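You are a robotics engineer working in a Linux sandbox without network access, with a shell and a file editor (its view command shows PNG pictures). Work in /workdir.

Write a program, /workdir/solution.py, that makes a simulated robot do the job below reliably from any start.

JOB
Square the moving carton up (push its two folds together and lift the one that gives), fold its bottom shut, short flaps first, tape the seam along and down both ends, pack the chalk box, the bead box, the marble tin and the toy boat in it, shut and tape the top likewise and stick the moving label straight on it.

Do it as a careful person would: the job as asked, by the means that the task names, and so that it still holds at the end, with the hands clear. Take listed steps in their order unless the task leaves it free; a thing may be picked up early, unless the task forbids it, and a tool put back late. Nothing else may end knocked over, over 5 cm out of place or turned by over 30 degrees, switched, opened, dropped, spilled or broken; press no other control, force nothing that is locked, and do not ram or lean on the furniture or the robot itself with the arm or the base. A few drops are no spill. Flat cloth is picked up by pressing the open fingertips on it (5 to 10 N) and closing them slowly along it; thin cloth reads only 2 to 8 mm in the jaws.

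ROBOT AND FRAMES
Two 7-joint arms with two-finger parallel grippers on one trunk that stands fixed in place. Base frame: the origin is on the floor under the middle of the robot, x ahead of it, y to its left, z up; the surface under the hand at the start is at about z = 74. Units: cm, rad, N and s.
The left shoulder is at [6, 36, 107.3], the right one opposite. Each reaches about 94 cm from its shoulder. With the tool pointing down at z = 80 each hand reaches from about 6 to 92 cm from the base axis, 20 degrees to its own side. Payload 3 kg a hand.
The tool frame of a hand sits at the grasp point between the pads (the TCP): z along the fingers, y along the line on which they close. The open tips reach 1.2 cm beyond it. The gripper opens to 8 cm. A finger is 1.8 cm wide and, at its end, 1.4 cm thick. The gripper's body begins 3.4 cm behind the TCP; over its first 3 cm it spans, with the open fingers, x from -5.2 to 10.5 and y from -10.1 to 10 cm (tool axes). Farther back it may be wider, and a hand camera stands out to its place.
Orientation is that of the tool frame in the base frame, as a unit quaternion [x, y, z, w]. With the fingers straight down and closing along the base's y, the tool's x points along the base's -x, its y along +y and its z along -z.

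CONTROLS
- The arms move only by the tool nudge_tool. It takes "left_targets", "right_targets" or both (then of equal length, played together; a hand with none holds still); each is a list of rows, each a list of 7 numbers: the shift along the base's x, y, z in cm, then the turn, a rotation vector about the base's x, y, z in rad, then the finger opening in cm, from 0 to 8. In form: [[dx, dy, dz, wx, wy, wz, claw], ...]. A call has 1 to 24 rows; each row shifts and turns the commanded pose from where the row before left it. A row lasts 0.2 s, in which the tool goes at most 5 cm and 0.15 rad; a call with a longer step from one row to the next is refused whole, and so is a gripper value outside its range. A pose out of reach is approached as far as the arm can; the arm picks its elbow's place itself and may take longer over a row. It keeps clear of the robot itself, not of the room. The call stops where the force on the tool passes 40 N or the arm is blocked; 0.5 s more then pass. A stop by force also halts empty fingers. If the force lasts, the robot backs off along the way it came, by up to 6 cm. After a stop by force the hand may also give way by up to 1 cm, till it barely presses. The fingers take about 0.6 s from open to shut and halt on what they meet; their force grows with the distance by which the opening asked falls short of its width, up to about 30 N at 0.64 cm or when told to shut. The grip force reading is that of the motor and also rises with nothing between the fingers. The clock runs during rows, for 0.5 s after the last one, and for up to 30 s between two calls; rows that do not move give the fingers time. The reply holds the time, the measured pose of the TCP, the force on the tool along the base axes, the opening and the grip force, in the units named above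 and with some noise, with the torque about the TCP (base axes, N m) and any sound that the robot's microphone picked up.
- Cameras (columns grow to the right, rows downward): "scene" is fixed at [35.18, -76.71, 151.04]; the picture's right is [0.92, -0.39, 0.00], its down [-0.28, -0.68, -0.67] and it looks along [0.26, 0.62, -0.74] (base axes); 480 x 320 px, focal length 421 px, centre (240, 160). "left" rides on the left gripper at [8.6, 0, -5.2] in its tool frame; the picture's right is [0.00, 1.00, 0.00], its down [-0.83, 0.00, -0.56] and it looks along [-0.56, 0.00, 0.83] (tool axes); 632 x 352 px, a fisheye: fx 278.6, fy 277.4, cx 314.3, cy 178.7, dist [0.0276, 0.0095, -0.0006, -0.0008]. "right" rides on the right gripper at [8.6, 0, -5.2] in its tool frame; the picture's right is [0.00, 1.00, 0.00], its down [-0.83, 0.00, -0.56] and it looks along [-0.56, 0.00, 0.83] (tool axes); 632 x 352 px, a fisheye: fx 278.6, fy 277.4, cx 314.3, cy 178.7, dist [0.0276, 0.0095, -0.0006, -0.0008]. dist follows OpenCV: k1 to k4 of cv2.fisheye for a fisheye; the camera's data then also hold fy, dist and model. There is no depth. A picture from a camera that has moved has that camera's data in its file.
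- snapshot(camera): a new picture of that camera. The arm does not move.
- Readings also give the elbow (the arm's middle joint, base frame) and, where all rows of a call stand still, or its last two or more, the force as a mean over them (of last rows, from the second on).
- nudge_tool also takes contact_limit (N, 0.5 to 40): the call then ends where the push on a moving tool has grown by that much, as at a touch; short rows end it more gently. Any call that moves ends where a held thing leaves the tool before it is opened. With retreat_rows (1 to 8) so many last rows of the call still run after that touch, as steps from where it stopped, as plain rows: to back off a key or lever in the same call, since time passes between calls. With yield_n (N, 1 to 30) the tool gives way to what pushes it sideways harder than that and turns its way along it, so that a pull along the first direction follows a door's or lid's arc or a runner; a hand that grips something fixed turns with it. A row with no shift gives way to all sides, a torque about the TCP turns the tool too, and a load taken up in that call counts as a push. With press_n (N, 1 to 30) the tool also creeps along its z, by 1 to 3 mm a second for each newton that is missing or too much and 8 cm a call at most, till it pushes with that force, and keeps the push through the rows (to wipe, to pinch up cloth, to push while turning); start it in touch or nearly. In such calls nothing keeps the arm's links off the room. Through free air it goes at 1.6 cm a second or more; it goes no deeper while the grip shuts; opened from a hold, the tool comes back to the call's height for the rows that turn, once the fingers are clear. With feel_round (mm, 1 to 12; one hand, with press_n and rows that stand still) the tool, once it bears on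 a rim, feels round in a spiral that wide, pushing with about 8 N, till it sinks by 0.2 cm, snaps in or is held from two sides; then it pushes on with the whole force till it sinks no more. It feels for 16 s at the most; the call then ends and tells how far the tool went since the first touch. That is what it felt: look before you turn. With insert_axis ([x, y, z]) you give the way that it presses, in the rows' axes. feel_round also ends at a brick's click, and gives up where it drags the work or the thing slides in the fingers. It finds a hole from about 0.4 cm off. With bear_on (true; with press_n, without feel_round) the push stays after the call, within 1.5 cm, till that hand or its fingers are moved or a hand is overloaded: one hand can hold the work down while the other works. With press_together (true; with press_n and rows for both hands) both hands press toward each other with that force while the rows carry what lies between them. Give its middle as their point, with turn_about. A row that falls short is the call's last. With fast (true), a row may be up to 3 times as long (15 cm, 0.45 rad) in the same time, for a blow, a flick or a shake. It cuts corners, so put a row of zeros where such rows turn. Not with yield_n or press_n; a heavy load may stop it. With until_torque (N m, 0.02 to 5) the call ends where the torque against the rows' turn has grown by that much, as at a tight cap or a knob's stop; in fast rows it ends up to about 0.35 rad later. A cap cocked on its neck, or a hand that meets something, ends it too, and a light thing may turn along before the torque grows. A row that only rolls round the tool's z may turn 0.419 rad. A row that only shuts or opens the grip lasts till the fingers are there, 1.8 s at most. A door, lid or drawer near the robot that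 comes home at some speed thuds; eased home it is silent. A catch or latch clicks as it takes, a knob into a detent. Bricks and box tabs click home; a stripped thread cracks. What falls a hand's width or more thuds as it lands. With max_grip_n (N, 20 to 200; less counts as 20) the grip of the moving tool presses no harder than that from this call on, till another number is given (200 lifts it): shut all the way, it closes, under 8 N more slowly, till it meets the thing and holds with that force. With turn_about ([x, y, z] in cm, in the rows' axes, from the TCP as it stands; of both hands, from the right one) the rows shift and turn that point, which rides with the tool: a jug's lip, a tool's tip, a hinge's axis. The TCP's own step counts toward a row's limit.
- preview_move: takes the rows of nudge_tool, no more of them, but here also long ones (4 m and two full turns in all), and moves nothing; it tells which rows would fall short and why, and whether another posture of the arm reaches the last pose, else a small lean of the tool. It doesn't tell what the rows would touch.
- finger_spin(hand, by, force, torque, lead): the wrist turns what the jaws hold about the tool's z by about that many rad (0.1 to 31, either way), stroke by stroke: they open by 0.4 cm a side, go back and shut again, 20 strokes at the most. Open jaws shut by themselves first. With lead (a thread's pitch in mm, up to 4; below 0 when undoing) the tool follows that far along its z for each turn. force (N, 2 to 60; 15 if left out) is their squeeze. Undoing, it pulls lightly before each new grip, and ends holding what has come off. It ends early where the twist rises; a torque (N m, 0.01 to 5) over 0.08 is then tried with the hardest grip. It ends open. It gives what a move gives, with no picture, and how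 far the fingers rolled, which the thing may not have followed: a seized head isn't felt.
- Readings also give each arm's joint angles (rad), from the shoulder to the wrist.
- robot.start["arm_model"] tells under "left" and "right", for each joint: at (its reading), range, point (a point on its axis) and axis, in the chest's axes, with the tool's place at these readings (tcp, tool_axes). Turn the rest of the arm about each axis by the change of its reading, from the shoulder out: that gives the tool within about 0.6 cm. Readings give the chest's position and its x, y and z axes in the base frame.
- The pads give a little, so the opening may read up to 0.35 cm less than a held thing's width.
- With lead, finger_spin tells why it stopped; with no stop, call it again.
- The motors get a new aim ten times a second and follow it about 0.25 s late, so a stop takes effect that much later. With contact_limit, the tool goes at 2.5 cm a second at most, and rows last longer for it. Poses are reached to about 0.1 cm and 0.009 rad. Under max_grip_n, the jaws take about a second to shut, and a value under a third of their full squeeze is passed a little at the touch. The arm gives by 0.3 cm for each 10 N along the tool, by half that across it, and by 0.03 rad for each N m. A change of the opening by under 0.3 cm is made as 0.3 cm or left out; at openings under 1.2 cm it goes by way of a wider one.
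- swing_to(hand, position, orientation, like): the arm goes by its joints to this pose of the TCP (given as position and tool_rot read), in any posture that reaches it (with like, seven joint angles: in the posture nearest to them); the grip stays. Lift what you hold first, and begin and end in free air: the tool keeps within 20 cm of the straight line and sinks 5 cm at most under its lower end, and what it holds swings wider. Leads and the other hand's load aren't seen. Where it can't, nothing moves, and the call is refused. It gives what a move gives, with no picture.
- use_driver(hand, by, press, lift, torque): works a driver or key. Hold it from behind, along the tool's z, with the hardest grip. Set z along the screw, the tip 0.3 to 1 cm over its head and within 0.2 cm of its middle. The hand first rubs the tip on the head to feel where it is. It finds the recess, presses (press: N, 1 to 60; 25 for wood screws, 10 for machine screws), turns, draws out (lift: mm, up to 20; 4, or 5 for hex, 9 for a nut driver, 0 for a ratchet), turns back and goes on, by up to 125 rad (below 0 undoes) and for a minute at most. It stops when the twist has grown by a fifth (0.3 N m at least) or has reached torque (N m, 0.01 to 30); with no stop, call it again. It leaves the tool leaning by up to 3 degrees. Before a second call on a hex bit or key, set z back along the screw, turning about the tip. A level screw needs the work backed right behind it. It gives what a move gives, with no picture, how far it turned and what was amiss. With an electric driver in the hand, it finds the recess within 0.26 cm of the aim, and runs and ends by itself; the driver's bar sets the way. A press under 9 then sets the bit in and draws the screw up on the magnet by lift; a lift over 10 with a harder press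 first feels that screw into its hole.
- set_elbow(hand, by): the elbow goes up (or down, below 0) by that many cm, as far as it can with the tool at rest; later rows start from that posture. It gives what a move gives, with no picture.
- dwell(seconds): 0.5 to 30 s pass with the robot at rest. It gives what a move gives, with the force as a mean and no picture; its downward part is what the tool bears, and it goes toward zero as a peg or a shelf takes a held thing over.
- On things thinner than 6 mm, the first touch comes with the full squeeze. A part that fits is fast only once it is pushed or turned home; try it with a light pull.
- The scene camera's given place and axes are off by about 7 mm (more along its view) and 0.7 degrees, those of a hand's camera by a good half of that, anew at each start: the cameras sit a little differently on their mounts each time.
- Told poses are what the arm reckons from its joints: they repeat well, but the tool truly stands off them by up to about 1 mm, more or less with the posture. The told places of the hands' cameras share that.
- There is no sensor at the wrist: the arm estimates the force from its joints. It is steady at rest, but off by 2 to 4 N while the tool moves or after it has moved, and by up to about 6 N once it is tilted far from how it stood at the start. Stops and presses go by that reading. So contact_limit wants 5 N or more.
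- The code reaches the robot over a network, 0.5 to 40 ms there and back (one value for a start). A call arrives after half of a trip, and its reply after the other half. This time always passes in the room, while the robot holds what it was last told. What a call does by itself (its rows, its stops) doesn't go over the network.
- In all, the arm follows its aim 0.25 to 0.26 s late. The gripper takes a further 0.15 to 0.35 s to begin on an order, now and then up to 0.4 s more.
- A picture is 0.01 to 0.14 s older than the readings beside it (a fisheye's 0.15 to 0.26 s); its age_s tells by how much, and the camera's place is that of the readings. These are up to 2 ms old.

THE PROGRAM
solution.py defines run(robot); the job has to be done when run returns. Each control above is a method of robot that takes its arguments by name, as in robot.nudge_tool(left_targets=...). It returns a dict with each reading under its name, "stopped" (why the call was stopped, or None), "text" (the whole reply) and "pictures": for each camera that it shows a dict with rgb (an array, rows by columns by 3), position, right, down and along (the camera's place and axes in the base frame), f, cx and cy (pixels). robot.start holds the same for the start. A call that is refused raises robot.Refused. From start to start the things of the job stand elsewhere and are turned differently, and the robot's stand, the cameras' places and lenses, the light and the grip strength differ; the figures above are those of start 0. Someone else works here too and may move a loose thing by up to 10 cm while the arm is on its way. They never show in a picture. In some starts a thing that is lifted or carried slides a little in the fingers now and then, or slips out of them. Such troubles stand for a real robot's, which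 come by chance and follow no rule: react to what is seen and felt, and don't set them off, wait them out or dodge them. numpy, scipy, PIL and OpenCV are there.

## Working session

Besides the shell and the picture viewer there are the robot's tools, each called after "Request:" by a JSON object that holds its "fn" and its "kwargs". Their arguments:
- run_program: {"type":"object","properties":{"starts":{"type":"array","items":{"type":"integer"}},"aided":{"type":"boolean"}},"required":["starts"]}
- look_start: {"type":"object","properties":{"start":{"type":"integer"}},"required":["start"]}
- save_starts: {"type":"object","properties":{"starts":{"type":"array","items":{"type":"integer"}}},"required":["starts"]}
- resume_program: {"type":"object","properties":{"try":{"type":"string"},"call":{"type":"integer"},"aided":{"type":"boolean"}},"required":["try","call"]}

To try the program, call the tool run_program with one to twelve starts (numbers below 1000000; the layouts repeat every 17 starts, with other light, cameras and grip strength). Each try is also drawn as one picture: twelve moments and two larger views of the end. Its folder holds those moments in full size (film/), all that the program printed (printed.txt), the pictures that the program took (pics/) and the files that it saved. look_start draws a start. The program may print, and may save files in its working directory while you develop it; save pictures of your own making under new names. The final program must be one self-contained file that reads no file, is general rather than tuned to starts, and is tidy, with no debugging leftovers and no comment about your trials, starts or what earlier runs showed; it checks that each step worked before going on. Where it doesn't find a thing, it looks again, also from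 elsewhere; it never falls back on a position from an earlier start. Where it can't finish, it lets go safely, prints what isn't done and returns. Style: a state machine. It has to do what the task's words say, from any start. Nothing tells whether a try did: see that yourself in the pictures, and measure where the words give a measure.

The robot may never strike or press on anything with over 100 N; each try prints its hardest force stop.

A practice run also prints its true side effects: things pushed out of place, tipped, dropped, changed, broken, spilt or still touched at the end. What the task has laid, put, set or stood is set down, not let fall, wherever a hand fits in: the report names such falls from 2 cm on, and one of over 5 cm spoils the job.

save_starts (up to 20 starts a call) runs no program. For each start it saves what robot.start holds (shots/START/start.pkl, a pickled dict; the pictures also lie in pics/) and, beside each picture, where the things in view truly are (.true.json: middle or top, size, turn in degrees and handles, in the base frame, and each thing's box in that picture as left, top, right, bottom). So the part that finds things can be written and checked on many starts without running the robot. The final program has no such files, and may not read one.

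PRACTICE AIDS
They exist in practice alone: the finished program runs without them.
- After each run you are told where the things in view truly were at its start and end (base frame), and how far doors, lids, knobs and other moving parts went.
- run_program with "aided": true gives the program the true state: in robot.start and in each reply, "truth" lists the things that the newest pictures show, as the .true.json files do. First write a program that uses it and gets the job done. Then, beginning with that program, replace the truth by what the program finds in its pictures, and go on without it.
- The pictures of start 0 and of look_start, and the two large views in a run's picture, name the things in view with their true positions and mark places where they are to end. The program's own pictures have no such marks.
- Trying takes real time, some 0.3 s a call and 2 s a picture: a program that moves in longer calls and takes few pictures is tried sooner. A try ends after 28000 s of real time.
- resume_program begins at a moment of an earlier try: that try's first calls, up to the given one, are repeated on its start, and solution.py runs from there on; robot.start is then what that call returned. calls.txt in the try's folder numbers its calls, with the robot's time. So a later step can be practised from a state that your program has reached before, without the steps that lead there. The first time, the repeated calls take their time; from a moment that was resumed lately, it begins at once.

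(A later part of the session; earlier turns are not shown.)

```bash
cd /workdir && cat src/d_view.py
```

```text
# ---------------------------------------------------------------- pictures

# A tint holds the logs of red over green, of green over blue and of green, all against the white table.
TINT = np.array([[1, 0, 0], [-1, 1, 1], [0, -1, 0]], np.float32)
CARD_TINT, YELLOW_TINT, BROWN_TINT = vec(0.186, 0.28, -0.43), vec(0.1, 0.475, -0.28), vec(0.19, 0.132, -0.9)
GLARE = 248

# The hue of a colour's tint, the hue's spread, and the least and most saturation.
COLOURS = {"card": (57, 13, 0.17, 0.62), "yellow": (79, 11, 0.25, 0.9), "brown": (34, 14, 0.11, 0.45),
           "blue": (-133, 22, 0.25, 3), "purple": (-64, 25, 0.25, 3), "red": (3, 20, 0.45, 3),
           "teal": (-178, 22, 0.25, 3), "green": (151, 18, 0.4, 3)}
HAND_BALLS = [*((0, y, -6.5, 3.9) for y in (-7.5, -3.7, 0, 3.7, 7.5)), (9, 0, -6.8, 3.6),
              *((0, 0, z, 5.2) for z in (-12, -17, -22, -27))]


class Camera:
    """What is learnt about a hand's camera: its white, and a shift and turn of its mount in its own axes."""

    def __init__(self):
        self.white, self.mount = None, np.zeros(6)


class View:
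    """A picture from a hand's camera."""

    def __init__(self, camera, picture, own, other):
        self.camera, self.position = camera, np.array(picture["position"], float)
        self.axes = Rotation.from_matrix(np.column_stack([picture[k] for k in ("right", "down", "along")])).as_matrix()
        self.focal, self.centre = vec(picture["f"], picture["fy"]), vec(picture["cx"], picture["cy"])
        self.lens = np.r_[np.array(picture["dist"], float)[::-1], 1]
        self.rgb = cv2.GaussianBlur(np.asarray(picture["rgb"], np.float32), (0, 0), 0.8)
        self.free = self.unblocked(own, other)
        light = np.log(self.rgb + 4)
        if camera.white is None:
            camera.white = self.balance(light)
        light -= camera.white @ np.linalg.inv(TINT)
        self.tint = np.where(self.rgb > GLARE, light.max(2, keepdims=True), light) @ TINT

    def balance(self, light):
        """The camera's white. The table may be too bright to show it, so it is told from the card."""
        pixels = self.project(grid(vec(65, 0, TABLE), 32, 60, 1))
        tints = self.sample(light, pixels)[self.sample(self.free * (self.rgb.max(2) < GLARE), pixels) > 0.9] @ TINT
        near, casts = cKDTree(tints[:, :2]).query_ball_point, grid(vec(0.05, 0.08, 0), 0.24, 0.2, 0.01).reshape(-1, 3)
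        votes = sum(np.sqrt(near((casts + tint)[:, :2], 0.03, return_length=True))
                    for tint in (0 * X, CARD_TINT, YELLOW_TINT, BROWN_TINT))
        card = tints[near((casts[np.argmax(votes)] + CARD_TINT)[:2], 0.05)]
        if len(card) < 150:
            raise Trouble("the carton is not in view")
        return (np.median(card, 0) - CARD_TINT).astype(np.float32)

    def unblocked(self, own, other):
        """Where the picture shows neither the lens's rim nor a hand; each is a position, axes and an opening."""
        free = np.zeros(self.rgb.shape[:2], np.uint8)
        cv2.circle(free, tuple(map(int, self.centre)), int(self.focal[0] * 1.1), 1, -1)
        free[-22:] = free[:3] = 0
        for side in (-1, 1):
            finger = [(x, side * (own[2] / 2 + y), z) for x in (-1.1, 1.1) for y, z in
                      ((-0.2, 1.35), (1.6, 1.35), (-0.2, -1.2), (3.3, -2), (0.3, -3.4), (4.5, -3.4))]
            corners = self.project(own[0] + np.array(finger) @ own[1].T).astype(np.int32)
            cv2.fillConvexPoly(free, cv2.convexHull(corners), 0)
        fingers = [(0, side * (other[2] / 2 + radius - 0.5), z, radius) for side in (-1, 1)
                   for z, radius in ((0.4, 1.2), (-1, 1.3), (-2.6, 1.7))]
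        for *middle, radius in fingers + HAND_BALLS:
            point = other[0] + other[1] @ middle
            if unit(point - self.position) @ self.axes[:, 2] > 0.1:
                size = self.focal[0] * radius / np.linalg.norm(point - self.position)
                cv2.circle(free, tuple(map(int, self.project(point))), int(size), 0, -1)
        return cv2.erode(free, np.ones((9, 9), np.uint8)).astype(np.float32)

    def eye(self, mount=None):
        mount = self.camera.mount if mount is None else mount
        return self.position + self.axes @ mount[:3], self.axes @ Rotation.from_rotvec(mount[3:]).as_matrix()

    def project(self, points, mount=None):
        position, axes = self.eye(mount)
        d = (points - position) @ axes
        off = np.hypot(d[..., 0], d[..., 1]) + 1e-9
        angle = np.minimum(np.arctan2(off, d[..., 2]), 1.6)
        return self.centre + self.focal * d[..., :2] * (angle * np.polyval(self.lens, angle ** 2) / off)[..., None]

    def rays(self, pixels):
        d = (pixels - self.centre) / self.focal
        angle = bent = np.linalg.norm(d, axis=-1, keepdims=True) + 1e-9
        for _ in range(5):
            angle = bent / np.polyval(self.lens, angle ** 2)
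        return np.concatenate([d * np.sin(angle) / bent, np.cos(angle)], -1) @ self.eye()[1].T

    @staticmethod
    def sample(image, pixels):
        where = pixels.reshape(len(pixels), -1, 2).astype(np.float32)
        return cv2.remap(image, where, None, cv2.INTER_LINEAR).reshape(pixels.shape[:-1] + image.shape[2:])

    def like(self, colour):
        """How much each pixel has a colour, from 0 to 1."""
        warm, sunny, bright = np.moveaxis(self.tint, 2, 0)
        if colour == "card":
            warm = np.where(self.rgb[..., 0] > GLARE, np.maximum(warm, sunny * CARD_TINT[0] / CARD_TINT[1]), warm)
        strength = np.hypot(warm, sunny)
        if colour == "white":
            return np.clip((0.2 - strength) / 0.1, 0, 1) * np.clip((bright + 0.9) / 0.5, 0, 1)
        if colour == "label":
            return np.minimum(1, self.like("white") + self.like("green"))
        hue, spread, least, most = COLOURS[colour]
        off = wrap(np.degrees(np.arctan2(sunny, warm)) - hue) / spread
        return (np.clip((strength - least) / 0.12 + 0.5, 0, 1) * np.clip((most - strength) / 0.12 + 0.5, 0, 1)
                / (1 + off ** 4)).astype(np.float32)


def grid(middle, half_x, half_y, cell):
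    x, y = np.meshgrid(np.arange(-half_x, half_x + 0.01, cell), np.arange(-half_y, half_y + 0.01, cell))
    return middle + np.stack([x, y, 0 * x], -1)


def find_patch(views, colour, size, middle, reach, cell, plain=True):
    """The place, and how well it is filled, of the level rectangle within reach that best covers a colour."""
    points = grid(middle, reach, reach, cell)
    pixels = [view.project(points) for view in views]
    seen = [view.sample(view.free, at) * (np.abs(points[..., 0] - 62) < 38) for view, at in zip(views, pixels)]
    score = sum(s * view.sample(1 - (1 - view.like(colour)) * (1.2 + 0.6 * plain * view.like("white")), at)
                for view, at, s in zip(views, pixels, seen))
    score = score / np.maximum(sum(seen), 1)
    best, centre = (-1, None), ((len(points) - 1) / 2,) * 2
    for yaw in range(-90, 90, 3):
        spin = cv2.getRotationMatrix2D(centre, yaw, 1)
        filled = cv2.blur(cv2.warpAffine(score, spin, score.shape), [int(s / cell) | 1 for s in size])
        _, most, _, at = cv2.minMaxLoc(filled)
        if most > best[0]:
            best = most, Place(*middle[:2], yaw).moved(*(np.array(at) - centre) * cell)
    return best[1], best[0]


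# ---------------------------------------------------------------- fitting shapes to outlines
# A shape is an array of slabs, each a corner and three edges.

def block(x, y, z):
    return np.array([[(x[0], y[0], z[0]), (x[1] - x[0]) * X, (y[1] - y[0]) * Y, (z[1] - z[0]) * UP]])


def disc(x, y, radius, z):
    bar = block(0.978 * radius * vec(-1, 1), 0.262 * radius * vec(-1, 1), z)
    return np.concatenate([posed(bar, (vec(x, y, 0), turn(UP, yaw))) for yaw in range(0, 180, 30)])


def posed(slabs, pose):
    return slabs @ pose[1].T + np.outer(vec(1, 0, 0, 0), pose[0])


def level(slabs, height, x, y, yaw):
    return posed(slabs, Place(x, y, yaw).pose(height))


def covered(view, slabs, pixels):
    """Whether the rays through some pixels meet any of the slabs."""
    own = np.linalg.inv(slabs[:, 1:])
    start = np.einsum("si,sij->sj", view.eye()[0] - slabs[:, 0], own)[:, None]
    along = np.einsum("ni,sij->snj", view.rays(pixels), own) + 1e-12
    first, second = -start / along, (1 - start) / along
    return (np.minimum(first, second).max(2) < np.maximum(first, second).min(2)).any(0)


def on_slabs(slabs, index, shares):
    return slabs[index, 0] + np.einsum("ni,nij->nj", shares, slabs[index, 1:])


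def outline(view, slabs, spacing):
    """Points of a shape's outline in a view: their slab, their place on it, their pixel and the outward direction."""
    eyes = np.einsum("si,sij->sj", view.eye()[0] - slabs[:, 0], np.linalg.inv(slabs[:, 1:]))
    found = []
    for i, eye in enumerate(eyes):
        facing = eye < 0, eye > 1
        for k, m, n in ((0, 1, 2), (1, 2, 0), (2, 0, 1)):
            count = int(np.linalg.norm(slabs[i, k + 1]) / spacing)
            for s, t in ((0, 0), (0, 1), (1, 0), (1, 1)):
                if count and facing[s][m] != facing[t][n]:
                    rows = np.zeros((count, 7))
                    rows[:, [0, 1 + m, 1 + n, 4 + k]] = i, s, t, 1
                    rows[:, 1 + k] = (np.arange(count) + 0.5) / count
                    found.append(rows)
    found = np.concatenate(found)
    index, shares, edge = found[:, 0].astype(int), found[:, 1:4], found[:, 4:]
    pixels = view.project(on_slabs(slabs, index, shares))
    along = view.project(on_slabs(slabs, index, shares + 0.01 * edge)) - pixels
    inward = view.project(on_slabs(slabs, index, shares + 0.05 * (0.5 - shares) * (1 - edge))) - pixels
    normals = along[:, ::-1] * vec(1, -1) / (np.linalg.norm(along, axis=1, keepdims=True) + 1e-9)
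    normals *= -np.sign((normals * inward).sum(1, keepdims=True))
    keep = (view.sample(view.free, pixels) > 0.9) & ~covered(view, slabs, pixels + 2.5 * normals)
    return index[keep], shares[keep], pixels[keep], normals[keep]


def edges(view, like, pixels, normals, reach):
    """How far outward from each pixel a colour ends, and how clearly."""
    offsets = np.arange(-reach - 4, reach + 4.1, 0.5)
    lines = pixels[:, None] + normals[:, None] * offsets[:, None]
    colour, rgb = view.sample(like, lines), view.sample(view.rgb, lines)
    step = (colour[:, :-16] + colour[:, 3:-13] - colour[:, 13:-3] - colour[:, 16:]) / 2
    step *= view.sample(view.free, lines)[:, 8:-8]
    sharp = np.linalg.norm(rgb[:, 6:-10] - rgb[:, 10:-6], axis=2)
    best = np.argmax(step * np.sqrt(sharp) * (1 - 0.4 * np.abs(offsets[8:-8]) / reach), 1)
    return offsets[8:-8][best], np.clip(step[np.arange(len(best)), best], 0, 1)


class Fit:
    """Values of a shape that make its outline meet the ends of a colour in some views."""

    def __init__(self, shape, colour, views, values, spread, spacing=0.8):
        self.shape, self.views, self.spacing = shape, views, spacing
        self.likes = [view.like(colour) for view in views]
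        self.prior, self.spread = np.array(values, float), np.array(spread, float)
        self.values, self.pairs, self.agreement, self.support = self.prior, [], 0.0, 0.0

    @property
    def place(self):
        return Place(*self.values[:3])

    def match(self, reach):
        slabs, self.pairs, agree = self.shape(*self.values), [], [np.zeros(12)]
        for view, like in zip(self.views, self.likes):
            index, shares, pixels, normals = outline(view, slabs, self.spacing)
            if len(index):
                offset, weight = edges(view, like, pixels, normals, reach)
                self.pairs.append((view, index, shares, pixels + offset[:, None] * normals, normals, weight))
                agree.append((np.abs(offset) < 2.1) & (weight > 0.25))
        self.agreement, self.support = np.concatenate(agree).mean(), (np.concatenate(agree) - 0.4).sum()

    def search(self, reach, swing):
        """Takes the first three values, a level place, to the best within a distance and an angle."""
        slabs, middle = self.shape(*self.values), vec(*self.values[:2], 0)
        shifts, yaws = grid(0 * UP, reach, reach, 0.8).reshape(-1, 1, 3), np.arange(-swing, swing + 1, 5)
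        score = np.zeros((len(yaws), len(shifts)))
        for view, like in zip(self.views, self.likes):
            index, shares, _, normals = outline(view, slabs, 2 * self.spacing)
            for row, yaw in zip(score, yaws if len(index) else ()):
                pixels = view.project((on_slabs(slabs, index, shares) - middle) @ turn(UP, yaw).T + middle + shifts)
                step = view.sample(like, pixels - 7 * normals) - view.sample(like, pixels + 7 * normals)
                row += (step * view.sample(view.free, pixels)).sum(1)
        i, j = np.unravel_index(np.argmax(score), score.shape)
        self.prior = self.values = np.r_[self.values[:3] + vec(*shifts[j, 0, :2], yaws[i]), self.values[3:]]
        return self

    def sweep(self, which, choices):
        """Takes one of the values to the best of some choices."""
        def evidence(choice):
            slabs, total = self.shape(*np.where(np.arange(len(self.values)) == which, choice, self.values)), 0
            for view, like in zip(self.views, self.likes):
                _, _, pixels, normals = outline(view, slabs, 2 * self.spacing)
                if len(pixels):
                    total += sum((view.sample(like, pixels - k * normals) - view.sample(like, pixels + k * normals)
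                                  - 0.4).sum() for k in (4, 9))
            return total

        self.prior = self.values = self.values.copy()
        self.values[which] = max(choices, key=evidence)

    def misses(self, values, mounts, scale):
        slabs, out = self.shape(*values), [(values - self.prior) / self.spread * 3]
        for view, index, shares, pixels, normals, weight in self.pairs:
            miss = ((view.project(on_slabs(slabs, index, shares), mounts.get(view.camera)) - pixels) * normals).sum(1)
            out.append(weight * np.sign(miss) * scale * np.sqrt(np.log1p((miss / scale) ** 2)))
        return np.concatenate(out)


def settle(fits, reaches=(14, 8, 4, 4), cameras=()):
    """Refines some fits together, and with them the mounts of some cameras."""
    play = vec(0.27, 0.27, 0.27, 0.005, 0.005, 0.005)
    cuts = np.cumsum([len(fit.values) for fit in fits] + [6] * len(cameras))[:-1]
    for reach in reaches:
        def misses(values):
            parts = np.split(values, cuts)
            mounts = {camera: part * play for camera, part in zip(cameras, parts[len(fits):])}
            return np.concatenate([fit.misses(part, mounts, reach / 4) for fit, part in zip(fits, parts)]
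                                  + [3 * part for part in parts[len(fits):]])

        for fit in fits:
            fit.match(reach)
        start = np.concatenate([fit.values for fit in fits] + [camera.mount / play for camera in cameras])
        parts = np.split(least_squares(misses, start, max_nfev=6, x_scale="jac").x, cuts)
        for fit, part in zip(fits, parts):
            fit.values = part
        for camera, part in zip(cameras, parts[len(fits):]):
            camera.mount = part * play
    for fit in fits:
        fit.match(4)
    return fits[0]


# ---------------------------------------------------------------- the shapes of the things

def carton(origin, u, v, shear, first=(0, 0, 0, 0), second=(0, 0, 0, 0)):
    """Walls and flaps round the carton's middle; u is along a long wall. The flaps' angles are inward from straight."""
    w = np.cross(u, v)
    long, short = 22 * u, 15 * (cos(shear) * u + sin(shear) * v)
    corner, slabs = origin - (long + short) / 2, []
    for i, side in enumerate((long, short, -long, -short)):
        out = unit(np.cross(side, w))
        slabs.append([corner - WALL / 2 * w, side, CARD * out, WALL * w])
        for end, angle in ((w, first[i]), (-w, second[i])):
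            thick = CARD * (out * cos(angle) + end * sin(angle))
            slabs.append([corner + (WALL * end + 0.5 * unit(side) + CARD * out - thick) / 2, side - 0.5 * unit(side),
                          thick, FLAP * (end * cos(angle) - out * sin(angle))])
        corner = corner + side
    return np.array(slabs)


def lying_carton(x, y, yaw, shear=2):
    """Placed by its left fold."""
    fold = Place(x, y, yaw)
    return carton(fold(11 + 7.5 * cos(shear), 0, CARD + 7.5 * sin(shear)), fold.a, UP, shear)


def flat_carton(x, y, yaw):
    return lying_carton(*Place(x, y, yaw)(-18.5)[:2], yaw)


def standing_carton(bottom_up, x, y, yaw, shear, *flaps):
    """The upper flaps are in the order of their sides: b, -a, -b, a."""
    box = Place(x, y, yaw)
    middle = box(0, 0, RIM[bottom_up] - WALL / 2)
    return carton(middle, -box.a, -box.b, shear, flaps, [0 if bottom_up else 90] * 4)


board = partial(level, block((-17.5, 17.5), (-15, 15), (0, BOARD)), 0)

# The label has its green band toward x. The fingertips hold it at NIP, which is its origin while it is held.
LABEL, FEEDER, NIP = block((-5.7, 5.7), (-3.8, 3.8), (-0.02, 0)), 8.6, -3.9
BAND = block((2.85 - NIP, 5.7 - NIP), (-3.8, 3.8), (-0.02, 0))
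LABEL_GRIP = -1.2 * X, tool(X, -Y)

# The gun's frame has its origin where the handle is held, x toward the roller and z along the roll's axis.
HUB = disc(8.4, 2.67, 3.7, (2.3, 2.6))
GUN = np.concatenate([block((-10.3, 2.6), (-1, 1), (-1.8, 1.2)), HUB])
GUN_HEIGHT, ROLLER = 2.9, vec(19.05, -3.3, 0)
GUN_GRIP = np.zeros(3), turn(Y, -27) @ np.diag([1.0, -1, -1])
GUN_POINTS = np.array([ROLLER, (8.4, 8.2, 0), (-10.3, 0, 0)]) @ GUN_GRIP[1]


# A toy is held with the TCP at a height over its foot; its slot is where the TCP goes in the carton: a, b, z, and the
# hand's roll and lean, which keep its body and camera off the rim.
Toy = namedtuple("Toy", "name colour size oblong slabs grip slot")
HULL = np.concatenate([block((-4.2, 3.2), (-2, 2), (0, 1.7)), [[(0.4, 0, 0), (2.8, -2, 0), (2.8, 2, 0), 1.7 * UP]]])
TOYS = (
    Toy("chalk box", "blue", (9.2, 5.4), True, block((-4.6, 4.6), (-2.7, 2.7), (0, 2.6)), 2.4, (0, -0.8, 2.95, 0, 22)),
    Toy("bead box", "purple", (7.8, 5), True, block((-3.9, 3.9), (-2.5, 2.5), (0, 3.4)), 3.3, (6.2, 0.8, 4.9, 23, 11)),
    Toy("marble tin", "red", (5.4, 5.4), False, disc(0, 0, 2.7, (0, 3.5)), 3.4, (-6.1, 0.8, 5.2, -21, 11)),
    Toy("toy boat", "teal", (8.6, 4), True, HULL, 1.8, (0, -0.3, 4.85, 0, 16)))
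ON_FLAP = (10.4, 11.8)                  # heights at which a spread flap may bear a toy


# ---------------------------------------------------------------- room for the hand

# The blocks of a hand in its own axes, each by two opposite corners: body, camera, wrist and open fingers.
HAND_BLOCKS = np.array([[(-3.2, -7, -10), (3.2, 7, -3.4)], [(-2.3, -10.2, -10), (2.3, 10.2, -3.4)],
                        [(-5.2, -3.5, -7.5), (9.9, 3.5, -4.3)], [(0, -3.5, -9), (11.5, 3.5, -6.9)],
                        [(-4.4, -4.4, -28), (4.4, 4.4, -10)], [(-0.9, -5.1, -3.4), (0.9, 5.1, 1.2)]])

# A way to take a toy: how far the hand is turned from the toy's heading, leans toward its camera and slants across
# that, how far from the toy's middle it grips, and from how far back it slides up to there.
Grip = namedtuple("Grip", "yaw lean slant shift back")


def dots(slabs, spacing=1.5):
    """Points all over some slabs."""
    shares = ([steps(0, 1, spacing / np.linalg.norm(edge)) for edge in slab[1:]] for slab in slabs)
    return np.concatenate([slab[0] + np.array(list(product(*some))) @ slab[1:] for slab, some in zip(slabs, shares)])


def clearance(pose, points):
    """How far a hand stays off some points; below 0 it meets them."""
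    own = ((points - pose[0]) @ pose[1])[:, None]
    return np.maximum(HAND_BLOCKS[:, 0] - own, own - HAND_BLOCKS[:, 1]).max(2).min()


def underside(pose):
    """How high a hand is over the table, but for its fingers."""
    return pose[0][2] + (HAND_BLOCKS[:-1] * pose[1][2]).min(1).sum(1).min() - TABLE


def gripping(toy, place, floor, grip, height=0.0, near=False):
    """The left hand's pose at a height over where it slides up from or, if near, over the toy itself."""
    way = place.moved(a=grip.shift, yaw=grip.yaw)
    point = way(0 if near else grip.back, 0, floor + max(toy.grip, 1.8 + 5 * abs(sin(grip.slant))) + height)
    opening = 8 if wrap(grip.yaw, 180) and toy.oblong else min(8, toy.size[1] + 2)
    return point, turn(way.a, grip.slant) @ leaning(way.a, grip.lean), opening


def choose_grip(toy, place, floor, box_values, onward):
    """The plainest grip that keeps off the carton, and from which the arm can go on to some poses.

    For a toy that lies far off, the fingers slant outward, which adds to the reach. A flap is in the way of a hand
    that comes from above, but gives to one that slides in under it.
    """
    away = (place() - SHOULDER * MIRROR[LEFT]) * (1, 1, 0)
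    outward = np.clip(np.linalg.norm(away) - 73, 0, 12) * unit(away)
    slabs, pose_at, costs = standing_carton(False, *box_values), partial(gripping, toy, place, floor), {}
    walls, flaps = dots(slabs[::3]), dots(slabs[1::3])
    yaws, shifts = ((0, 180, -20, 20, 160, 200), (0, -1.5, 1.5)) if toy.oblong else (range(0, 360, 15), (0,))
    for yaw, lean, slant, shift, back in product(yaws, range(0, 41, 10), (0, -10, 10), shifts, (0, 8)):
        way = place.moved(yaw=yaw)
        grip = Grip(yaw, lean - toy.slot[4], slant or outward @ way.b, shift, back)
        costs[grip] = (lean + abs(slant) + toy.oblong * abs(wrap(yaw, 180)) + 8 * abs(shift) + 3 * back
                       + abs(wrap(way.yaw - 45)) / 33)

    def fits(grip):
        down, at = [pose_at(grip, height) for height in (0, 3, 6, 9)], pose_at(grip, 0, True)
        return (underside(at) > 1.5 and all(clearance(pose, walls) > 0.3 for pose in (at, *down))
                and all(clearance(pose, flaps) > -0.3 for pose in down))

    def merit(grip):
        poses = [pose_at(grip, 12), pose_at(grip, 0, True), pose_at(grip, 19), *onward]
        return min(0.4, best_ease(LEFT, poses)) - costs[grip] / 30

    found = list(islice(filter(fits, sorted(costs, key=costs.get)), 8))
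    if not found:
        raise Trouble("the hand does not fit in where the %s lies" % toy.name)
    return max(found, key=merit)
```

```bash
cd /workdir && cat src/e_eyes.py
```

```text
# ---------------------------------------------------------------- finding things

class Eyes:
    def __init__(self, arms):
        self.arms = arms
        self.cameras = {hand: Camera() for hand in HANDS}
        self.first, self.newest, self.boards, self.lying_pitch = [], [], {}, 0

    def look(self, hands=HANDS):
        at = {hand: (*self.arms.pose(hand), self.arms.opening(hand)) for hand in HANDS}
        self.newest = [View(self.cameras[hand], self.arms.picture(hand), at[hand], at[OTHER[hand]]) for hand in hands]
        return self.newest

    def seek(self, hands, find):
        """Finds something in new pictures. Where it does not show, the hands look again from other places."""
        home = {hand: self.arms.aim[hand] for hand in hands}
        for shift in ((-4, 3, 4), (4, -3, 9), (-6, -5, 14), None):
            try:
                return find(self.look(hands))
            except Trouble:
                if shift is None:
                    raise
                self.arms.move({hand: [raised(home[hand], shift)] for hand in hands}, strict=False)

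    def layout(self, views):
        """Fits of the flat carton and of the boards on either side of it."""
        fits = []
        for shape, colour, size, side in ((flat_carton, "card", (37, 25), 0), (board, "yellow", (35, 30), 1),
                                          (board, "brown", (35, 30), -1)):
            area = (fits[0].place(0, 0, 1) + vec(3, 37 * side, 0), 36) if side else (vec(65, 0, TABLE + 1), 72)
            place, filled = find_patch(views, colour, size, *area, 0.6)
            if filled < 0.15:
                raise Trouble("nothing %s is in view" % colour)
            ways = [Fit(shape, colour, views, place.moved(yaw=yaw).values, (9, 9, 30), 1) for yaw in (0, 90)]
            fits.append(max(ways, key=lambda fit: settle([fit], (10, 6)).agreement))
        return fits

    @staticmethod
    def by_slots(flat, views):
        """The flat carton's place, headed away from the fold that is nearer to its upper slots."""
        def darkness(place):
            points = np.array([[place(a - 3.5, side * b, 1) for a in np.arange(-2, 2.1, 0.2)]
                               for side in (-1, 1) for b in np.arange(6, 12, 0.5)])
            light = np.concatenate([view.sample(view.tint[..., 2], at)[view.sample(view.free, at).min(1) > 0.9]
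                                    for view, at in ((view, view.project(points)) for view in views)])
            return np.mean(np.median(light, 1) - light.min(1)) if len(light) else 0.15

        return max((flat, flat.moved(yaw=180)), key=darkness).facing(-90, 360)

    def survey(self):
        self.first = self.look()
        return self.layout(self.first)[0].place

    def calibrate(self):
        """Looks a second time with the hands turned, which shows how the cameras sit on their mounts."""
        views = self.first + self.look()
        fits = self.layout(views)
        settle(fits, (6, 4, 4), list(self.cameras.values()))
        flat, yellow, brown = (fit.place for fit in fits)
        if min(fit.agreement for fit in fits) < 0.5 or fits[0].agreement < 0.7:
            raise Trouble("the views of the table disagree")
        if abs(yellow.x - brown.x) > 14 or min(yellow.y - flat.y, flat.y - brown.y) < 24:
            raise Trouble("the boards are not seen beside the carton")
        self.boards = {"yellow": yellow, "brown": brown}
        return self.by_slots(flat, views)

    def front(self):
        return self.boards["brown"].x - 17.5

    def lane(self):
        """The free stretch of y between the near halves of the boards."""
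        rim = [(17.5 * a, 15 * b) for s in np.linspace(-1, 1, 40) for t in (-1, 1) for a, b in ((s, t), (t, s))]
        brown, yellow = (np.array([self.boards[name](*p) for p in rim]) for name in ("brown", "yellow"))
        return brown[brown[:, 0] < self.front() + 18, 1].max(), yellow[yellow[:, 0] < self.front() + 18, 1].min()

    @staticmethod
    def locate(what, shape, colour, views, guesses, spread, enough=0.6, choices=()):
        """Fits a shape where it is expected or, failing that, round there. Its last values may have choices."""
        fits = []
        for reach, swing in ((0, 0), (3, 10), (12, 40)):
            for values in guesses:
                fit = Fit(shape, colour, views, values, spread)
                fits.append(settle([fit.search(reach, swing) if reach else fit]))
                for which, some in enumerate(choices, len(values) - len(choices)):
                    fit.sweep(which, some)
                if choices:
                    settle([fit])
            best = max(fits, key=lambda fit: fit.agreement)
            if best.agreement > enough + 0.1:
                break
        if best.agreement < enough:
            raise Trouble("the %s is not where it should be" % what)
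        return best

    def confirm(self, what, hands, shape, colour, values, spread=()):
        """A last look before the touch, in case someone has moved the thing."""
        fit = settle([Fit(shape, colour, self.look(hands), values, (1, 1, 3, *spread), 0.4)])
        if fit.agreement < 0.25 or np.hypot(*(fit.values - values)[:2]) > 1.3:
            raise Trouble("the %s is no longer where it was" % what)

    @staticmethod
    def either_way(what, shape, colour, views, patch, offset, enough):
        """Fits a small level shape whose origin lies an offset ahead of a patch, which may be headed either way."""
        fits = [Fit(shape, colour, views, way.moved(a=offset).values, (3, 3, 15), 0.4)
                for way in (patch, patch.moved(yaw=180))]
        best = max((settle([fit.search(1.6, 15)]) for fit in fits), key=lambda fit: fit.support)
        if best.agreement < enough:
            raise Trouble("the %s is not in view" % what)
        return best

    def lying(self, hands, fold):
        """The place of the lying carton's left fold, and how far it is open."""
        def find(views):
            fit = self.locate("carton", lying_carton, "card", views, [(*fold.values, shear) for shear in (2, 20, 46)],
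                              (5, 5, 15, 5))
            if len(hands) > 1:
                self.boards["yellow"] = self.locate("toys' board", board, "yellow", views,
                                                    [self.boards["yellow"].values], (3, 3, 5), 0.4).place
            return fit.place, fit.values[3]

        return self.seek(hands, find)

    def box(self, hands, bottom_up, guesses, choices=()):
        """The place of the standing carton, the angle between its walls and the angles of its upper flaps."""
        fit = self.seek(hands, lambda views: self.locate("carton", partial(standing_carton, bottom_up), "card", views,
                                                         guesses, (3, 3, 10, 10, *[15] * 4), 0.55, choices))
        return fit.place, fit.values[3], fit.values[4:]

    def untaped(self, box, top):
        """The parts of the shut carton where the colour over the seam does not stand out from the card beside it."""
        def taped(point):
            def stands_out(view):
                pixels = view.project(point + np.outer((-4, 4, -0.9, 0.9), box.b))
                tints = view.sample(view.tint, pixels) * vec(2, 1, 0.5)
                return view.sample(view.free, pixels).min() * np.linalg.norm(tints[2:] - tints[:2], axis=1).min() > 0.07

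            return any(stands_out(view) for view, side in zip(self.newest, SIDE.values())
                       if side * box.local(point)[0] > -11)

        parts = {"seam": [box(a, 0, top) for a in steps(-10, 10, 1)]}
        parts.update({hand + " end": [box(side * (11 + CARD), 0, top - z) for z in steps(1.4, 3.6, 0.2)]
                      for hand, side in SIDE.items()})
        return [name for name, points in parts.items() if np.mean([taped(point) for point in points]) < 0.7]

    def floor(self, place):
        """The height of what a thing at a place lies on."""
        return BOARD * any(board.covers(place, 18, 15.5) for board in self.boards.values())

    def gun_height(self, place):
        return self.floor(place.moved(a=6)) + GUN_HEIGHT

    def gun(self, around, reach):
        def find(views):
            handle, _ = find_patch(views, "red", (13, 2.6), around(0, 0, BOARD + GUN_HEIGHT + 1), reach, 0.4)
            on_board = partial(level, GUN, BOARD + GUN_HEIGHT)
            gun = self.either_way("tape gun", on_board, "red", views, handle, 3.9, 0.6).place
            return self.locate("tape gun", partial(level, GUN, self.gun_height(gun)), "red", views, [gun.values],
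                               (3, 3, 15), 0.4).place

        return self.seek([RIGHT], find)

    def gun_in_hand(self, lying=False):
        """The gun's pose in the right hand's axes: it can slide along the pads and turn between them.

        The turn that shows while it is still lying on its board is the camera's own error.
        """
        def held(along, up, pitch):
            return compose(inverse(GUN_GRIP), (vec(along, 0, up), turn(Y, pitch)))

        hand, views = self.arms.pose(RIGHT), self.look([RIGHT])
        fits = [Fit(lambda *slip: posed(HUB, compose(hand, held(*slip))), "red", views, (0, 0, pitch),
                    (2, 0.25, 10), 0.25) for pitch in (0, -14, 14)]
        fit = max(fits, key=lambda fit: settle([fit], (40, 20, 8, 4)).agreement - abs(fit.prior[2]) / 200)
        if fit.agreement < 0.25:
            raise Trouble("the tape gun is not seen in the hand")
        along, up, pitch = fit.values
        if lying:
            self.lying_pitch = pitch
        return held(along, up, pitch - self.lying_pitch if abs(pitch - self.lying_pitch) > 1.8 else 0)

    def toy(self, toy, around, reach):
        """The toy's place and the height of what it lies on; one that has slipped out may have landed on a flap."""
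        def lying(views, height):
            patch, _ = find_patch(views, toy.colour, toy.size, around(0, 0, height + toy.grip), reach, 0.3, False)
            floor = height if height in ON_FLAP else self.floor(patch)
            return self.either_way(toy.name, partial(level, toy.slabs, floor), toy.colour, views, patch, 0, 0), floor

        def find(views):
            heights = (BOARD, *ON_FLAP) if self.arms.lost is not None else (BOARD,)
            fit, floor = max((lying(views, height) for height in heights), key=lambda found: found[0].support)
            if fit.agreement < 0.5:
                raise Trouble("the %s is not in view" % toy.name)
            return fit.place, floor

        return self.seek([LEFT], find)

    def confirm_toy(self, toy, place, floor):
        """From near by, the toy's walls mirror the board, so the area of its colour tells more than its outline."""
        view, = self.look([LEFT])
        pixels = grid(vec(*view.centre, 0), 200, 170, 4)[..., :2].reshape(-1, 2)
        inside = covered(view, level(toy.slabs, floor, *place.values), pixels)
        free = view.sample(view.free, pixels)
        if (view.sample(view.like(toy.colour), pixels) * free) @ (2 * inside - 1) < 0.35 * free @ inside:
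            raise Trouble("the %s is no longer where it was" % toy.name)

    def packed(self, toy, box):
        """Whether the toy shows inside the carton."""
        place, filled = find_patch(self.look([LEFT]), toy.colour, (3, 2.5), box(0, 0, 4), 14, 0.4, False)
        return filled > 0.4 and box.covers(place, 11, 7.5)

    def label(self, hand, around, height):
        """The place of the label that lies flat at a height."""
        def find(views):
            band, _ = find_patch(views, "green", (2.8, 7.6), around(0, 0, height), 20, 0.3, False)
            return self.either_way("label", partial(level, LABEL, height), "label", views, band, -4.3, 0.55).place

        return self.seek([hand], find)

    def label_in_hand(self):
        """The label's pose in the right hand's axes."""
        def held(along, aside, twist):
            return compose(inverse(LABEL_GRIP), (vec(along, aside, 0), turn(UP, twist)))

        hand = self.arms.pose(RIGHT)
        fit = Fit(lambda *slip: posed(posed(BAND, (0 * X, turn(Y, slip[3]))), compose(hand, held(*slip[:3]))), "green",
                  self.look([LEFT]), (0, 0, 0, 9), (1, 2, 15, 4), 0.25)
        if settle([fit], (40, 20, 8, 4)).agreement < 0.5:
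            raise Trouble("the label is not seen in the hand")
        return held(*fit.values[:3])
```

```bash
cd /workdir && cat src/c_arms.py; ls; ls tries 2>/dev/null | tail -8; cat dev/toylog.sh
```

```text
# ---------------------------------------------------------------- moving the arms

class Arms:
    """Keeps the commanded poses and the newest readings, and turns lists of poses into rows."""

    def __init__(self, robot):
        self.robot = robot
        self.readings = dict(robot.start)
        self.load = self.lost = None        # the hand that carries something, and where something last slipped out
        self.aim = {hand: self.pose(hand) for hand in HANDS}
        self.claw = {hand: float(np.clip(self.opening(hand), 0, 8)) for hand in HANDS}

    def call(self, name, **arguments):
        reply = getattr(self.robot, name)(**arguments)
        self.readings.update(reply)
        if "left the tool" in str(reply.get("stopped")):
            self.aim = {hand: self.pose(hand) for hand in HANDS}
            self.load, self.lost = None, self.load and self.aim[self.load][0]
            raise Trouble("what was held has slipped out")
        return reply

    def pose(self, hand):
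        return (np.array(self.readings[hand + "_position"], float),
                Rotation.from_quat(self.readings[hand + "_tool_rot"]).as_matrix())

    def force(self, hand):
        return np.array(self.readings[hand + "_force"], float)

    def opening(self, hand):
        return float(self.readings[hand + "_opening"])

    def joints(self, hand):
        return np.array(self.readings[hand + "_joint angles"], float)

    def rows(self, ways, step, angle):
        """Rows for ways, each a list of (position, orientation[, opening]); their n-th poses are reached together."""
        out = {hand: [] for hand in ways}
        at = {hand: (*self.aim[hand], self.claw[hand]) for hand in ways}
        for i in range(max(map(len, ways.values()))):
            goal = {hand: (*way[i], at[hand][2])[:3] if i < len(way) else at[hand] for hand, way in ways.items()}
            legs = {hand: leg(at[hand], goal[hand]) for hand in ways}
            n = max(pieces(by, step, angle) for by in legs.values())
            for hand, by in legs.items():
                out[hand] += [[*map(float, by / n), float(goal[hand][2])]] * n
            at = goal
        return out

    def move(self, ways, step=4.8, angle=0.145, hold=0, strict=True, **options):
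        """Plays the ways. Returns whether they ran to their end; if strict, anything else is trouble."""
        rows = self.rows(ways, step, angle)
        rows = {hand: r + [[0.0] * 6 + r[-1][6:]] * hold for hand, r in rows.items()}
        for first in range(0, len(next(iter(rows.values()))), 24):
            part = {hand: r[first:first + 24] for hand, r in rows.items()}
            reply = self.call("nudge_tool", **{hand + "_targets": r for hand, r in part.items()}, **options)
            short = bool(reply["stopped"]) or "out of reach" in reply["text"]
            for hand, r in part.items():
                self.claw[hand] = r[-1][6]
                self.aim[hand] = self.pose(hand) if short else reduce(advanced, r, self.aim[hand])
            if short:
                if strict:
                    raise Trouble("a move ended early (%s)" % (reply["stopped"] or "out of reach"))
                return False
        return True

    def grip(self, openings, **options):
        return self.move({hand: [(*self.aim[hand], c)] for hand, c in openings.items()}, **options)

    def swing(self, hand, pose, like):
        """Goes to a pose by the joints. Returns False if the arm finds no way there."""
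        try:
            reply = self.call("swing_to", hand=hand, position=list(map(float, pose[0])), like=list(map(float, like)),
                              orientation=list(map(float, Rotation.from_matrix(pose[1]).as_quat())))
        except self.robot.Refused:
            return False
        self.aim[hand] = self.pose(hand)
        if reply["stopped"]:
            raise Trouble("the %s arm was stopped on its way" % hand)
        return True

    def route(self, hand, goal, floor, load=None):
        """Swings to a posture, by way of another one where that keeps the arm over the floor and off the other."""
        other = body_points(OTHER[hand], self.joints(OTHER[hand]))

        def cost(now, vias, wary):
            share = np.linspace(0, 1, 12)[:, None, None]
            points = body_points(hand, np.concatenate([now + share * (vias - now), vias + share * (goal - vias)]), load)
            apart = np.linalg.norm(points[..., None, :] - other, axis=-1).min(-1)
            room = np.stack([points[..., 2] - floor, apart - 16 - wary,
                             np.hypot(points[..., 0], points[..., 1]) - 22 - 2 * wary], -1)
            lack = np.maximum(0, np.minimum(0, np.minimum(room[0], room[-1])) - room).max((0, 2, 3))
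            travel = np.linalg.norm(np.diff(points[:, :, 0], axis=0), axis=-1).sum(0)
            return 4 * lack + np.linalg.norm(vias - now, axis=1) + np.linalg.norm(goal - vias, axis=1) + 0.03 * travel

        for attempt in range(6):
            now, dice = self.joints(hand), np.random.default_rng(attempt)
            via = middle = (now + goal) / 2
            for spread in (1.5, 0.8, 0.4):
                vias = via + dice.normal(size=(400, 7)) * np.linspace(0.1 * attempt, spread, 400)[:, None]
                vias = np.clip(vias, JOINT_LOW + 0.1, JOINT_HIGH - 0.1)
                via = vias[np.argmin(cost(now, vias, attempt))]
            direct = not attempt and np.ptp(cost(now, np.array([via, middle]), 0)) < 0.7
            way = stops(now, goal) if direct else stops(now, via) + stops(via, goal)
            if all(self.swing(hand, mirrored(hand, forward(q)[:2]), q) for q in way):
                return
            eased = np.clip(self.joints(hand), JOINT_LOW + 0.3, JOINT_HIGH - 0.3)
            self.move({hand: [(self.aim[hand][0] + UP, mirrored(hand, forward(eased)[:2])[1])]}, strict=False)
        raise Trouble("the %s arm finds no way" % hand)

    def reaches(self, hand, poses):
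        """Whether the joints let the arm follow some poses from here when it picks its elbow's place itself."""
        poses = [self.aim[hand], *(poses[round(i)] for i in np.linspace(0, len(poses) - 1, min(len(poses), 24)))]
        rows = [[*map(float, leg(first, second)), self.claw[hand]] for first, second in zip(poses, poses[1:])]
        try:
            text = self.call("preview_move", **{hand + "_targets": rows})["text"]
        except self.robot.Refused:
            return True
        return "at its end" not in text and "stretched" not in text

    def openings(self, hand, poses):
        """A few unlike postures from which to follow some poses, the best first. None stands for a plain move."""
        now, choices = self.joints(hand), postures(hand, poses[0])
        if not len(choices):
            raise Trouble("a place is out of the %s arm's reach" % hand)
        room, found = follow(hand, choices, poses)[0], []
        if follow(hand, now[None], [self.aim[hand], *poses])[0][0] >= min(0.15, room.max() - 0.05):
            found = [None] * self.reaches(hand, poses)
        score = np.minimum(room, 0.4) - 0.03 * np.abs(choices - now).sum(1)
        for i in np.argsort(-score):
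            unlike = all(q is None or np.linalg.norm(q - choices[i]) > 0.9 for q in found)
            if unlike and room[i] > min(0.05, room.max() - 0.1):
                found.append(choices[i])
        return found[:3]

    def enter(self, plans, floor=98.0, load=None):
        """Takes each hand through free air to the first of its poses, in a posture that can follow the others."""
        def plainly(hands):
            if self.move({hand: plans[hand][:1] for hand in hands}, strict=False):
                return True
            if self.readings["stopped"]:
                raise Trouble("something is in the way of the arms")
            return False

        def parted(poses):
            room = max(0, 40 - np.linalg.norm(poses[LEFT][0] - poses[RIGHT][0])) / 2
            return {hand: raised(poses[hand], room * vec(0, SIDE[hand], 0.2)) for hand in HANDS}

        # Early stops leave the reckoned aim a little off the robot's own, which shows in free air.
        for hand in plans:
            self.aim[hand] = advanced(self.aim[hand], leg(self.aim[hand], self.pose(hand)) / 2)
        goals = {hand: self.openings(hand, poses) for hand, poses in plans.items()}
        if all(found[0] is None for found in goals.values()) and plainly(plans):
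            return
        firsts = {hand: poses[:1] for hand, poses in plans.items()}
        if len(plans) > 1 and not self.load:
            self.move({hand: [pose] for hand, pose in parted(self.aim).items()}, strict=False)
            plans = {hand: [pose, *plans[hand]] for hand, pose in parted({h: plans[h][0] for h in HANDS}).items()}
        for hand, poses in plans.items():
            for goal in self.openings(hand, poses):
                if goal is not None:
                    self.route(hand, goal, floor, load)
                if plainly([hand]) and (goal is None or len(poses) == 1 or self.reaches(hand, poses[1:])):
                    break
            if np.linalg.norm(self.pose(hand)[0] - poses[0][0]) > 1:
                raise Trouble("the %s arm does not get to its place" % hand)
        self.move(firsts)

    def glide(self, hand, poses, last):
        """Swings through poses while the posture changes evenly into the one given for the last of them."""
        first = self.joints(hand)
        for i, pose in enumerate(poses, 1):
            choices = postures(hand, pose, 400)
            apart = np.linalg.norm(choices - first - (last - first) * i / len(poses), axis=1)
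            if not len(choices) or not self.swing(hand, pose, choices[np.argmin(apart)]):
                self.move({hand: [pose]}, step=2, angle=0.08)

    def feel(self, hand, direction, force, most, free=None):
        """Goes on in short steps till the hand presses with a force, or something gives. Returns how far it went.

        The list free holds, and gathers, readings of the force without a touch.
        """
        free, gone, push = free or [self.force(hand)], 0.0, 0.0
        while gone < most:
            before, push = push, (np.median(free, 0) - self.force(hand)) @ direction
            if push > force or 0.75 * force < push < before + 0.3:
                break
            if push < force / 2:
                free.append(self.force(hand))
            self.move({hand: [raised(self.aim[hand], 0.25 * direction)]}, hold=2, strict=False)
            gone += 0.25
        return gone

    def picture(self, camera):
        return self.call("snapshot", camera=camera)["pictures"][camera]
__pycache__
dev
log.txt
pics
runs
shots
solution.py
src
start0
tmp
#!/bin/bash
grep -v "^   A\|preview\|^   fit\|confirm carton" /workdir/runs/$1*/log.txt | sed 's/ q\[[^]]*\]//g; s/ (the readings are.*//; s/; the commanded pose.*//; s/the force on the tool changed by as much as was asked/touch/; s/ R\[.*//' | cut -c1-130
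```

```bash
cd /workdir && ls runs | tail -20; ls runs/099*; cat runs/099*/printed.txt | tail -20; dev/toylog.sh 098 | head -80
```

```text
092_start905449
093_start905449
094_start1001
094_start731862
095_start1029
095_start1030
095_start1031
095_start1032
095_start1033
095_start1034
095_start1035
095_start1036
095_start1037
095_start1038
095_start1045
095_start1062
096_start340
097_start340
098_start1037
099_start1032
301_check_toy_l.pkl
301_check_toy_l.png
304_centre_toy_l.pkl
304_centre_toy_l.png
305_centre_toy_r.pkl
305_centre_toy_r.png
306_centre_toy_l.pkl
306_centre_toy_l.png
315_check_toy_l.pkl
315_check_toy_l.png
318_centre_toy_l.pkl
318_centre_toy_l.png
319_centre_toy_r.pkl
319_centre_toy_r.png
320_centre_toy_l.pkl
320_centre_toy_l.png
328_pack_toy_l.pkl
328_pack_toy_l.png
329_pack_toy_r.pkl
329_pack_toy_r.png
331_pack_toy_r.pkl
331_pack_toy_r.png
338_check_toy_l.pkl
338_check_toy_l.png
342_take_toy_l.pkl
342_take_toy_l.png
345_take_toy_l.pkl
345_take_toy_l.png
350_take_toy_l.pkl
350_take_toy_l.png
355_pack_toy_l.pkl
355_pack_toy_l.png
356_pack_toy_r.pkl
356_pack_toy_r.png
358_pack_toy_r.pkl
358_pack_toy_r.png
365_check_toy_l.pkl
365_check_toy_l.png
369_take_toy_l.pkl
369_take_toy_l.png
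372_take_toy_l.pkl
372_take_toy_l.png
377_take_toy_l.pkl
377_take_toy_l.png
382_check_toy_l.pkl
382_check_toy_l.png
386_take_toy_l.pkl
386_take_toy_l.png
387_take_toy_r.pkl
387_take_toy_r.png
388_take_toy_l.pkl
388_take_toy_l.png
391_take_toy_l.pkl
391_take_toy_l.png
396_take_toy_l.pkl
396_take_toy_l.png
401_pack_toy_l.pkl
401_pack_toy_l.png
402_pack_toy_r.pkl
402_pack_toy_r.png
404_pack_toy_r.pkl
404_pack_toy_r.png
411_check_toy_l.pkl
411_check_toy_l.png
415_take_toy_l.pkl
415_take_toy_l.png
418_take_toy_l.pkl
418_take_toy_l.png
423_take_toy_l.pkl
423_take_toy_l.png
428_pack_toy_l.pkl
428_pack_toy_l.png
429_pack_toy_r.pkl
429_pack_toy_r.png
431_pack_toy_r.pkl
431_pack_toy_r.png
438_check_toy_l.pkl
438_check_toy_l.png
calls.txt
ck_298_check_toy.pkl
ck_301_centre_toy.pkl
ck_312_check_toy.pkl
ck_315_centre_toy.pkl
ck_325_check_toy.pkl
ck_325_pack_toy.pkl
ck_335_check_toy.pkl
ck_338_take_toy.pkl
ck_352_pack_toy.pkl
ck_362_check_toy.pkl
ck_365_take_toy.pkl
ck_379_check_toy.pkl
ck_382_take_toy.pkl
ck_398_pack_toy.pkl
ck_408_check_toy.pkl
ck_411_take_toy.pkl
ck_425_pack_toy.pkl
ck_435_check_toy.pkl
ck_438_check_open.pkl
film
film.png
log.txt
pics
printed.txt
solution.py
In take_toy: what was held has slipped out
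== check_toy 348 461s
#350 462s L[57.9 -11.5 95.0] F[-0.7 0.3 0.1] o8.0 
== take_toy 351 462s
#354 464s L[59.5 -3.4 106.1] F[0.4 0.8 -1.0] o8.0
#358 466s L[55.5 -0.5 110.0] F[0.2 -0.7 -0.9] o8.0 
#360 468s L[61.6 -5.1 113.8] F[0.4 -1.7 0.1] o8.0 left hand out of reach, approached as far as the arm can: row 3 (row 3: the arm 
#362 471s L[53.5 -8.5 119.9] F[0.5 -1.2 0.4] o8.0 
!! In take_toy: the marble tin is not in view
#364 472s L[53.5 -8.6 120.1] F[0.9 -1.7 0.7] o8.0 left hand out of reach, approached as far as the arm can: row 1 (row 1: the arm 
== check_toy 364 472s
#365 475s sw L[58.0 -11.4 95.0] F[0.3 -1.0 0.7] o8.0 
#366 476s L[58.1 -11.5 95.0] F[0.2 -0.4 1.5] o8.0 
#367 477s L[58.1 -11.5 95.0] F[0.2 -0.4 1.5] o8.0 
== take_toy 368 477s
#371 479s L[59.5 -3.6 106.0] F[0.4 -0.4 -0.8] o8.0
#375 481s L[55.5 -0.5 110.0] F[0.6 -1.6 0.4] o8.0 
#377 483s L[61.5 -5.0 113.8] F[-0.5 0.2 -0.2] o8.0 left hand out of reach, approached as far as the arm can: row 3 (row 3: the arm
#379 484s L[53.6 -8.5 120.0] F[0.4 1.2 0.5] o8.0 
!! In take_toy: the marble tin is not in view
#381 486s L[53.5 -8.6 120.0] F[0.5 0.5 0.5] o8.0 left hand out of reach, approached as far as the arm can: row 1 (row 1: the arm i
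== check_toy 381 486s
#382 488s sw L[56.3 -10.4 107.0] F[-0.1 0.1 0.0] o8.0 
#383 489s sw L[58.0 -11.6 95.0] F[0.0 -1.6 -0.3] o8.0 
#384 490s L[58.0 -11.6 95.0] F[0.2 -1.7 -0.4] o8.0 
#385 491s L[58.0 -11.6 95.0] F[0.2 -1.6 -0.4] o8.0 
== take_toy 386 491s
#388 492s L[57.9 -5.4 96.2] F[-0.9 -1.5 -0.5] o8.0
#389 494s sw L[61.7 26.9 106.0] F[-1.2 -0.9 -0.2] o8.0 
#390 495s L[61.7 26.9 106.0] F[-0.5 -0.7 -0.6] o8.0 
#393 496s
#394 497s L[61.7 26.9 106.1] F[0.7 0.0 -0.8] o8.0
   toy [58.2 4.8 -91.8] 0.0
   T marble tin {'centre': [58.3, 4.8, 75.7], 'yaw': -168.0, 'tilt': 180}
   grip [180.0 29.0 0.0 0.0 8.0] 0.7s
#399 500s L[58.5 12.7 89.4] F[0.6 -0.2 0.8] o7.4 
   toy [58.2 4.3 -39.0] 0.0
   T marble tin {'centre': [58.3, 4.8, 75.7], 'yaw': -168.0, 'tilt': 180}
!! In take_toy: the hand does not fit in where the marble tin lies
#401 504s L[58.6 15.3 104.7] F[0.6 -0.3 -0.1] o7.4 
== check_toy 401 504s
#403 506s L[58.1 -11.4 95.0] F[0.5 -0.2 0.1] o8.0 
== take_toy 404 506s
#407 509s L[61.7 26.9 106.0] F[0.0 -0.4 0.5] o8.0
   toy [58.2 4.8 -96.3] 0.0
   T marble tin {'centre': [58.3, 4.8, 75.7], 'yaw': -168.0, 'tilt': 180}
   grip [195.0 29.0 0.0 0.0 8.0] 0.7s
#412 512s L[57.0 12.7 89.3] F[-0.3 0.7 1.1] o7.4 
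   toy [58.4 4.2 164.0] 0.0
   T marble tin {'centre': [58.3, 4.8, 75.7], 'yaw': -168.0, 'tilt': 180}
!! In take_toy: the hand does not fit in where the marble tin lies
#414 516s L[56.6 15.2 104.6] F[-0.2 -0.7 -0.8] o7.4 
== check_toy 414 516s
#416 518s L[58.0 -11.7 95.0] F[-1.3 0.0 -0.7] o8.0 
== take_toy 417 518s
#420 521s L[61.7 26.9 105.9] F[0.9 -0.6 -0.4] o8.0
   toy [58.2 4.8 84.7] 0.0
   T marble tin {'centre': [58.3, 4.8, 75.7], 'yaw': -168.0, 'tilt': 180}
   grip [15.0 29.0 0.0 0.0 8.0] 0.7s
#425 524s L[56.8 12.6 89.4] F[-1.3 -0.4 1.7] o7.4 
   toy [58.2 4.1 -30.6] 0.0
   T marble tin {'centre': [58.3, 4.8, 75.7], 'yaw': -168.0, 'tilt': 180}
!! In take_toy: the hand does not fit in where the marble tin lies
#427 528s L[56.4 15.0 104.6] F[-0.2 -0.8 0.7] o7.4 
== check_toy 427 528s
#429 530s L[58.1 -11.5 95.0] F[-0.8 1.4 -0.5] o8.0 
== take_toy 430 530s
== give_up 430 530s
#431 532s L[56.4 -12.3 104.7] F[-0.8 -0.9 -0.9] o8.0
!! Not done: packing the marble tin, packing the toy boat, shutting and taping the top, sticking the label on
```

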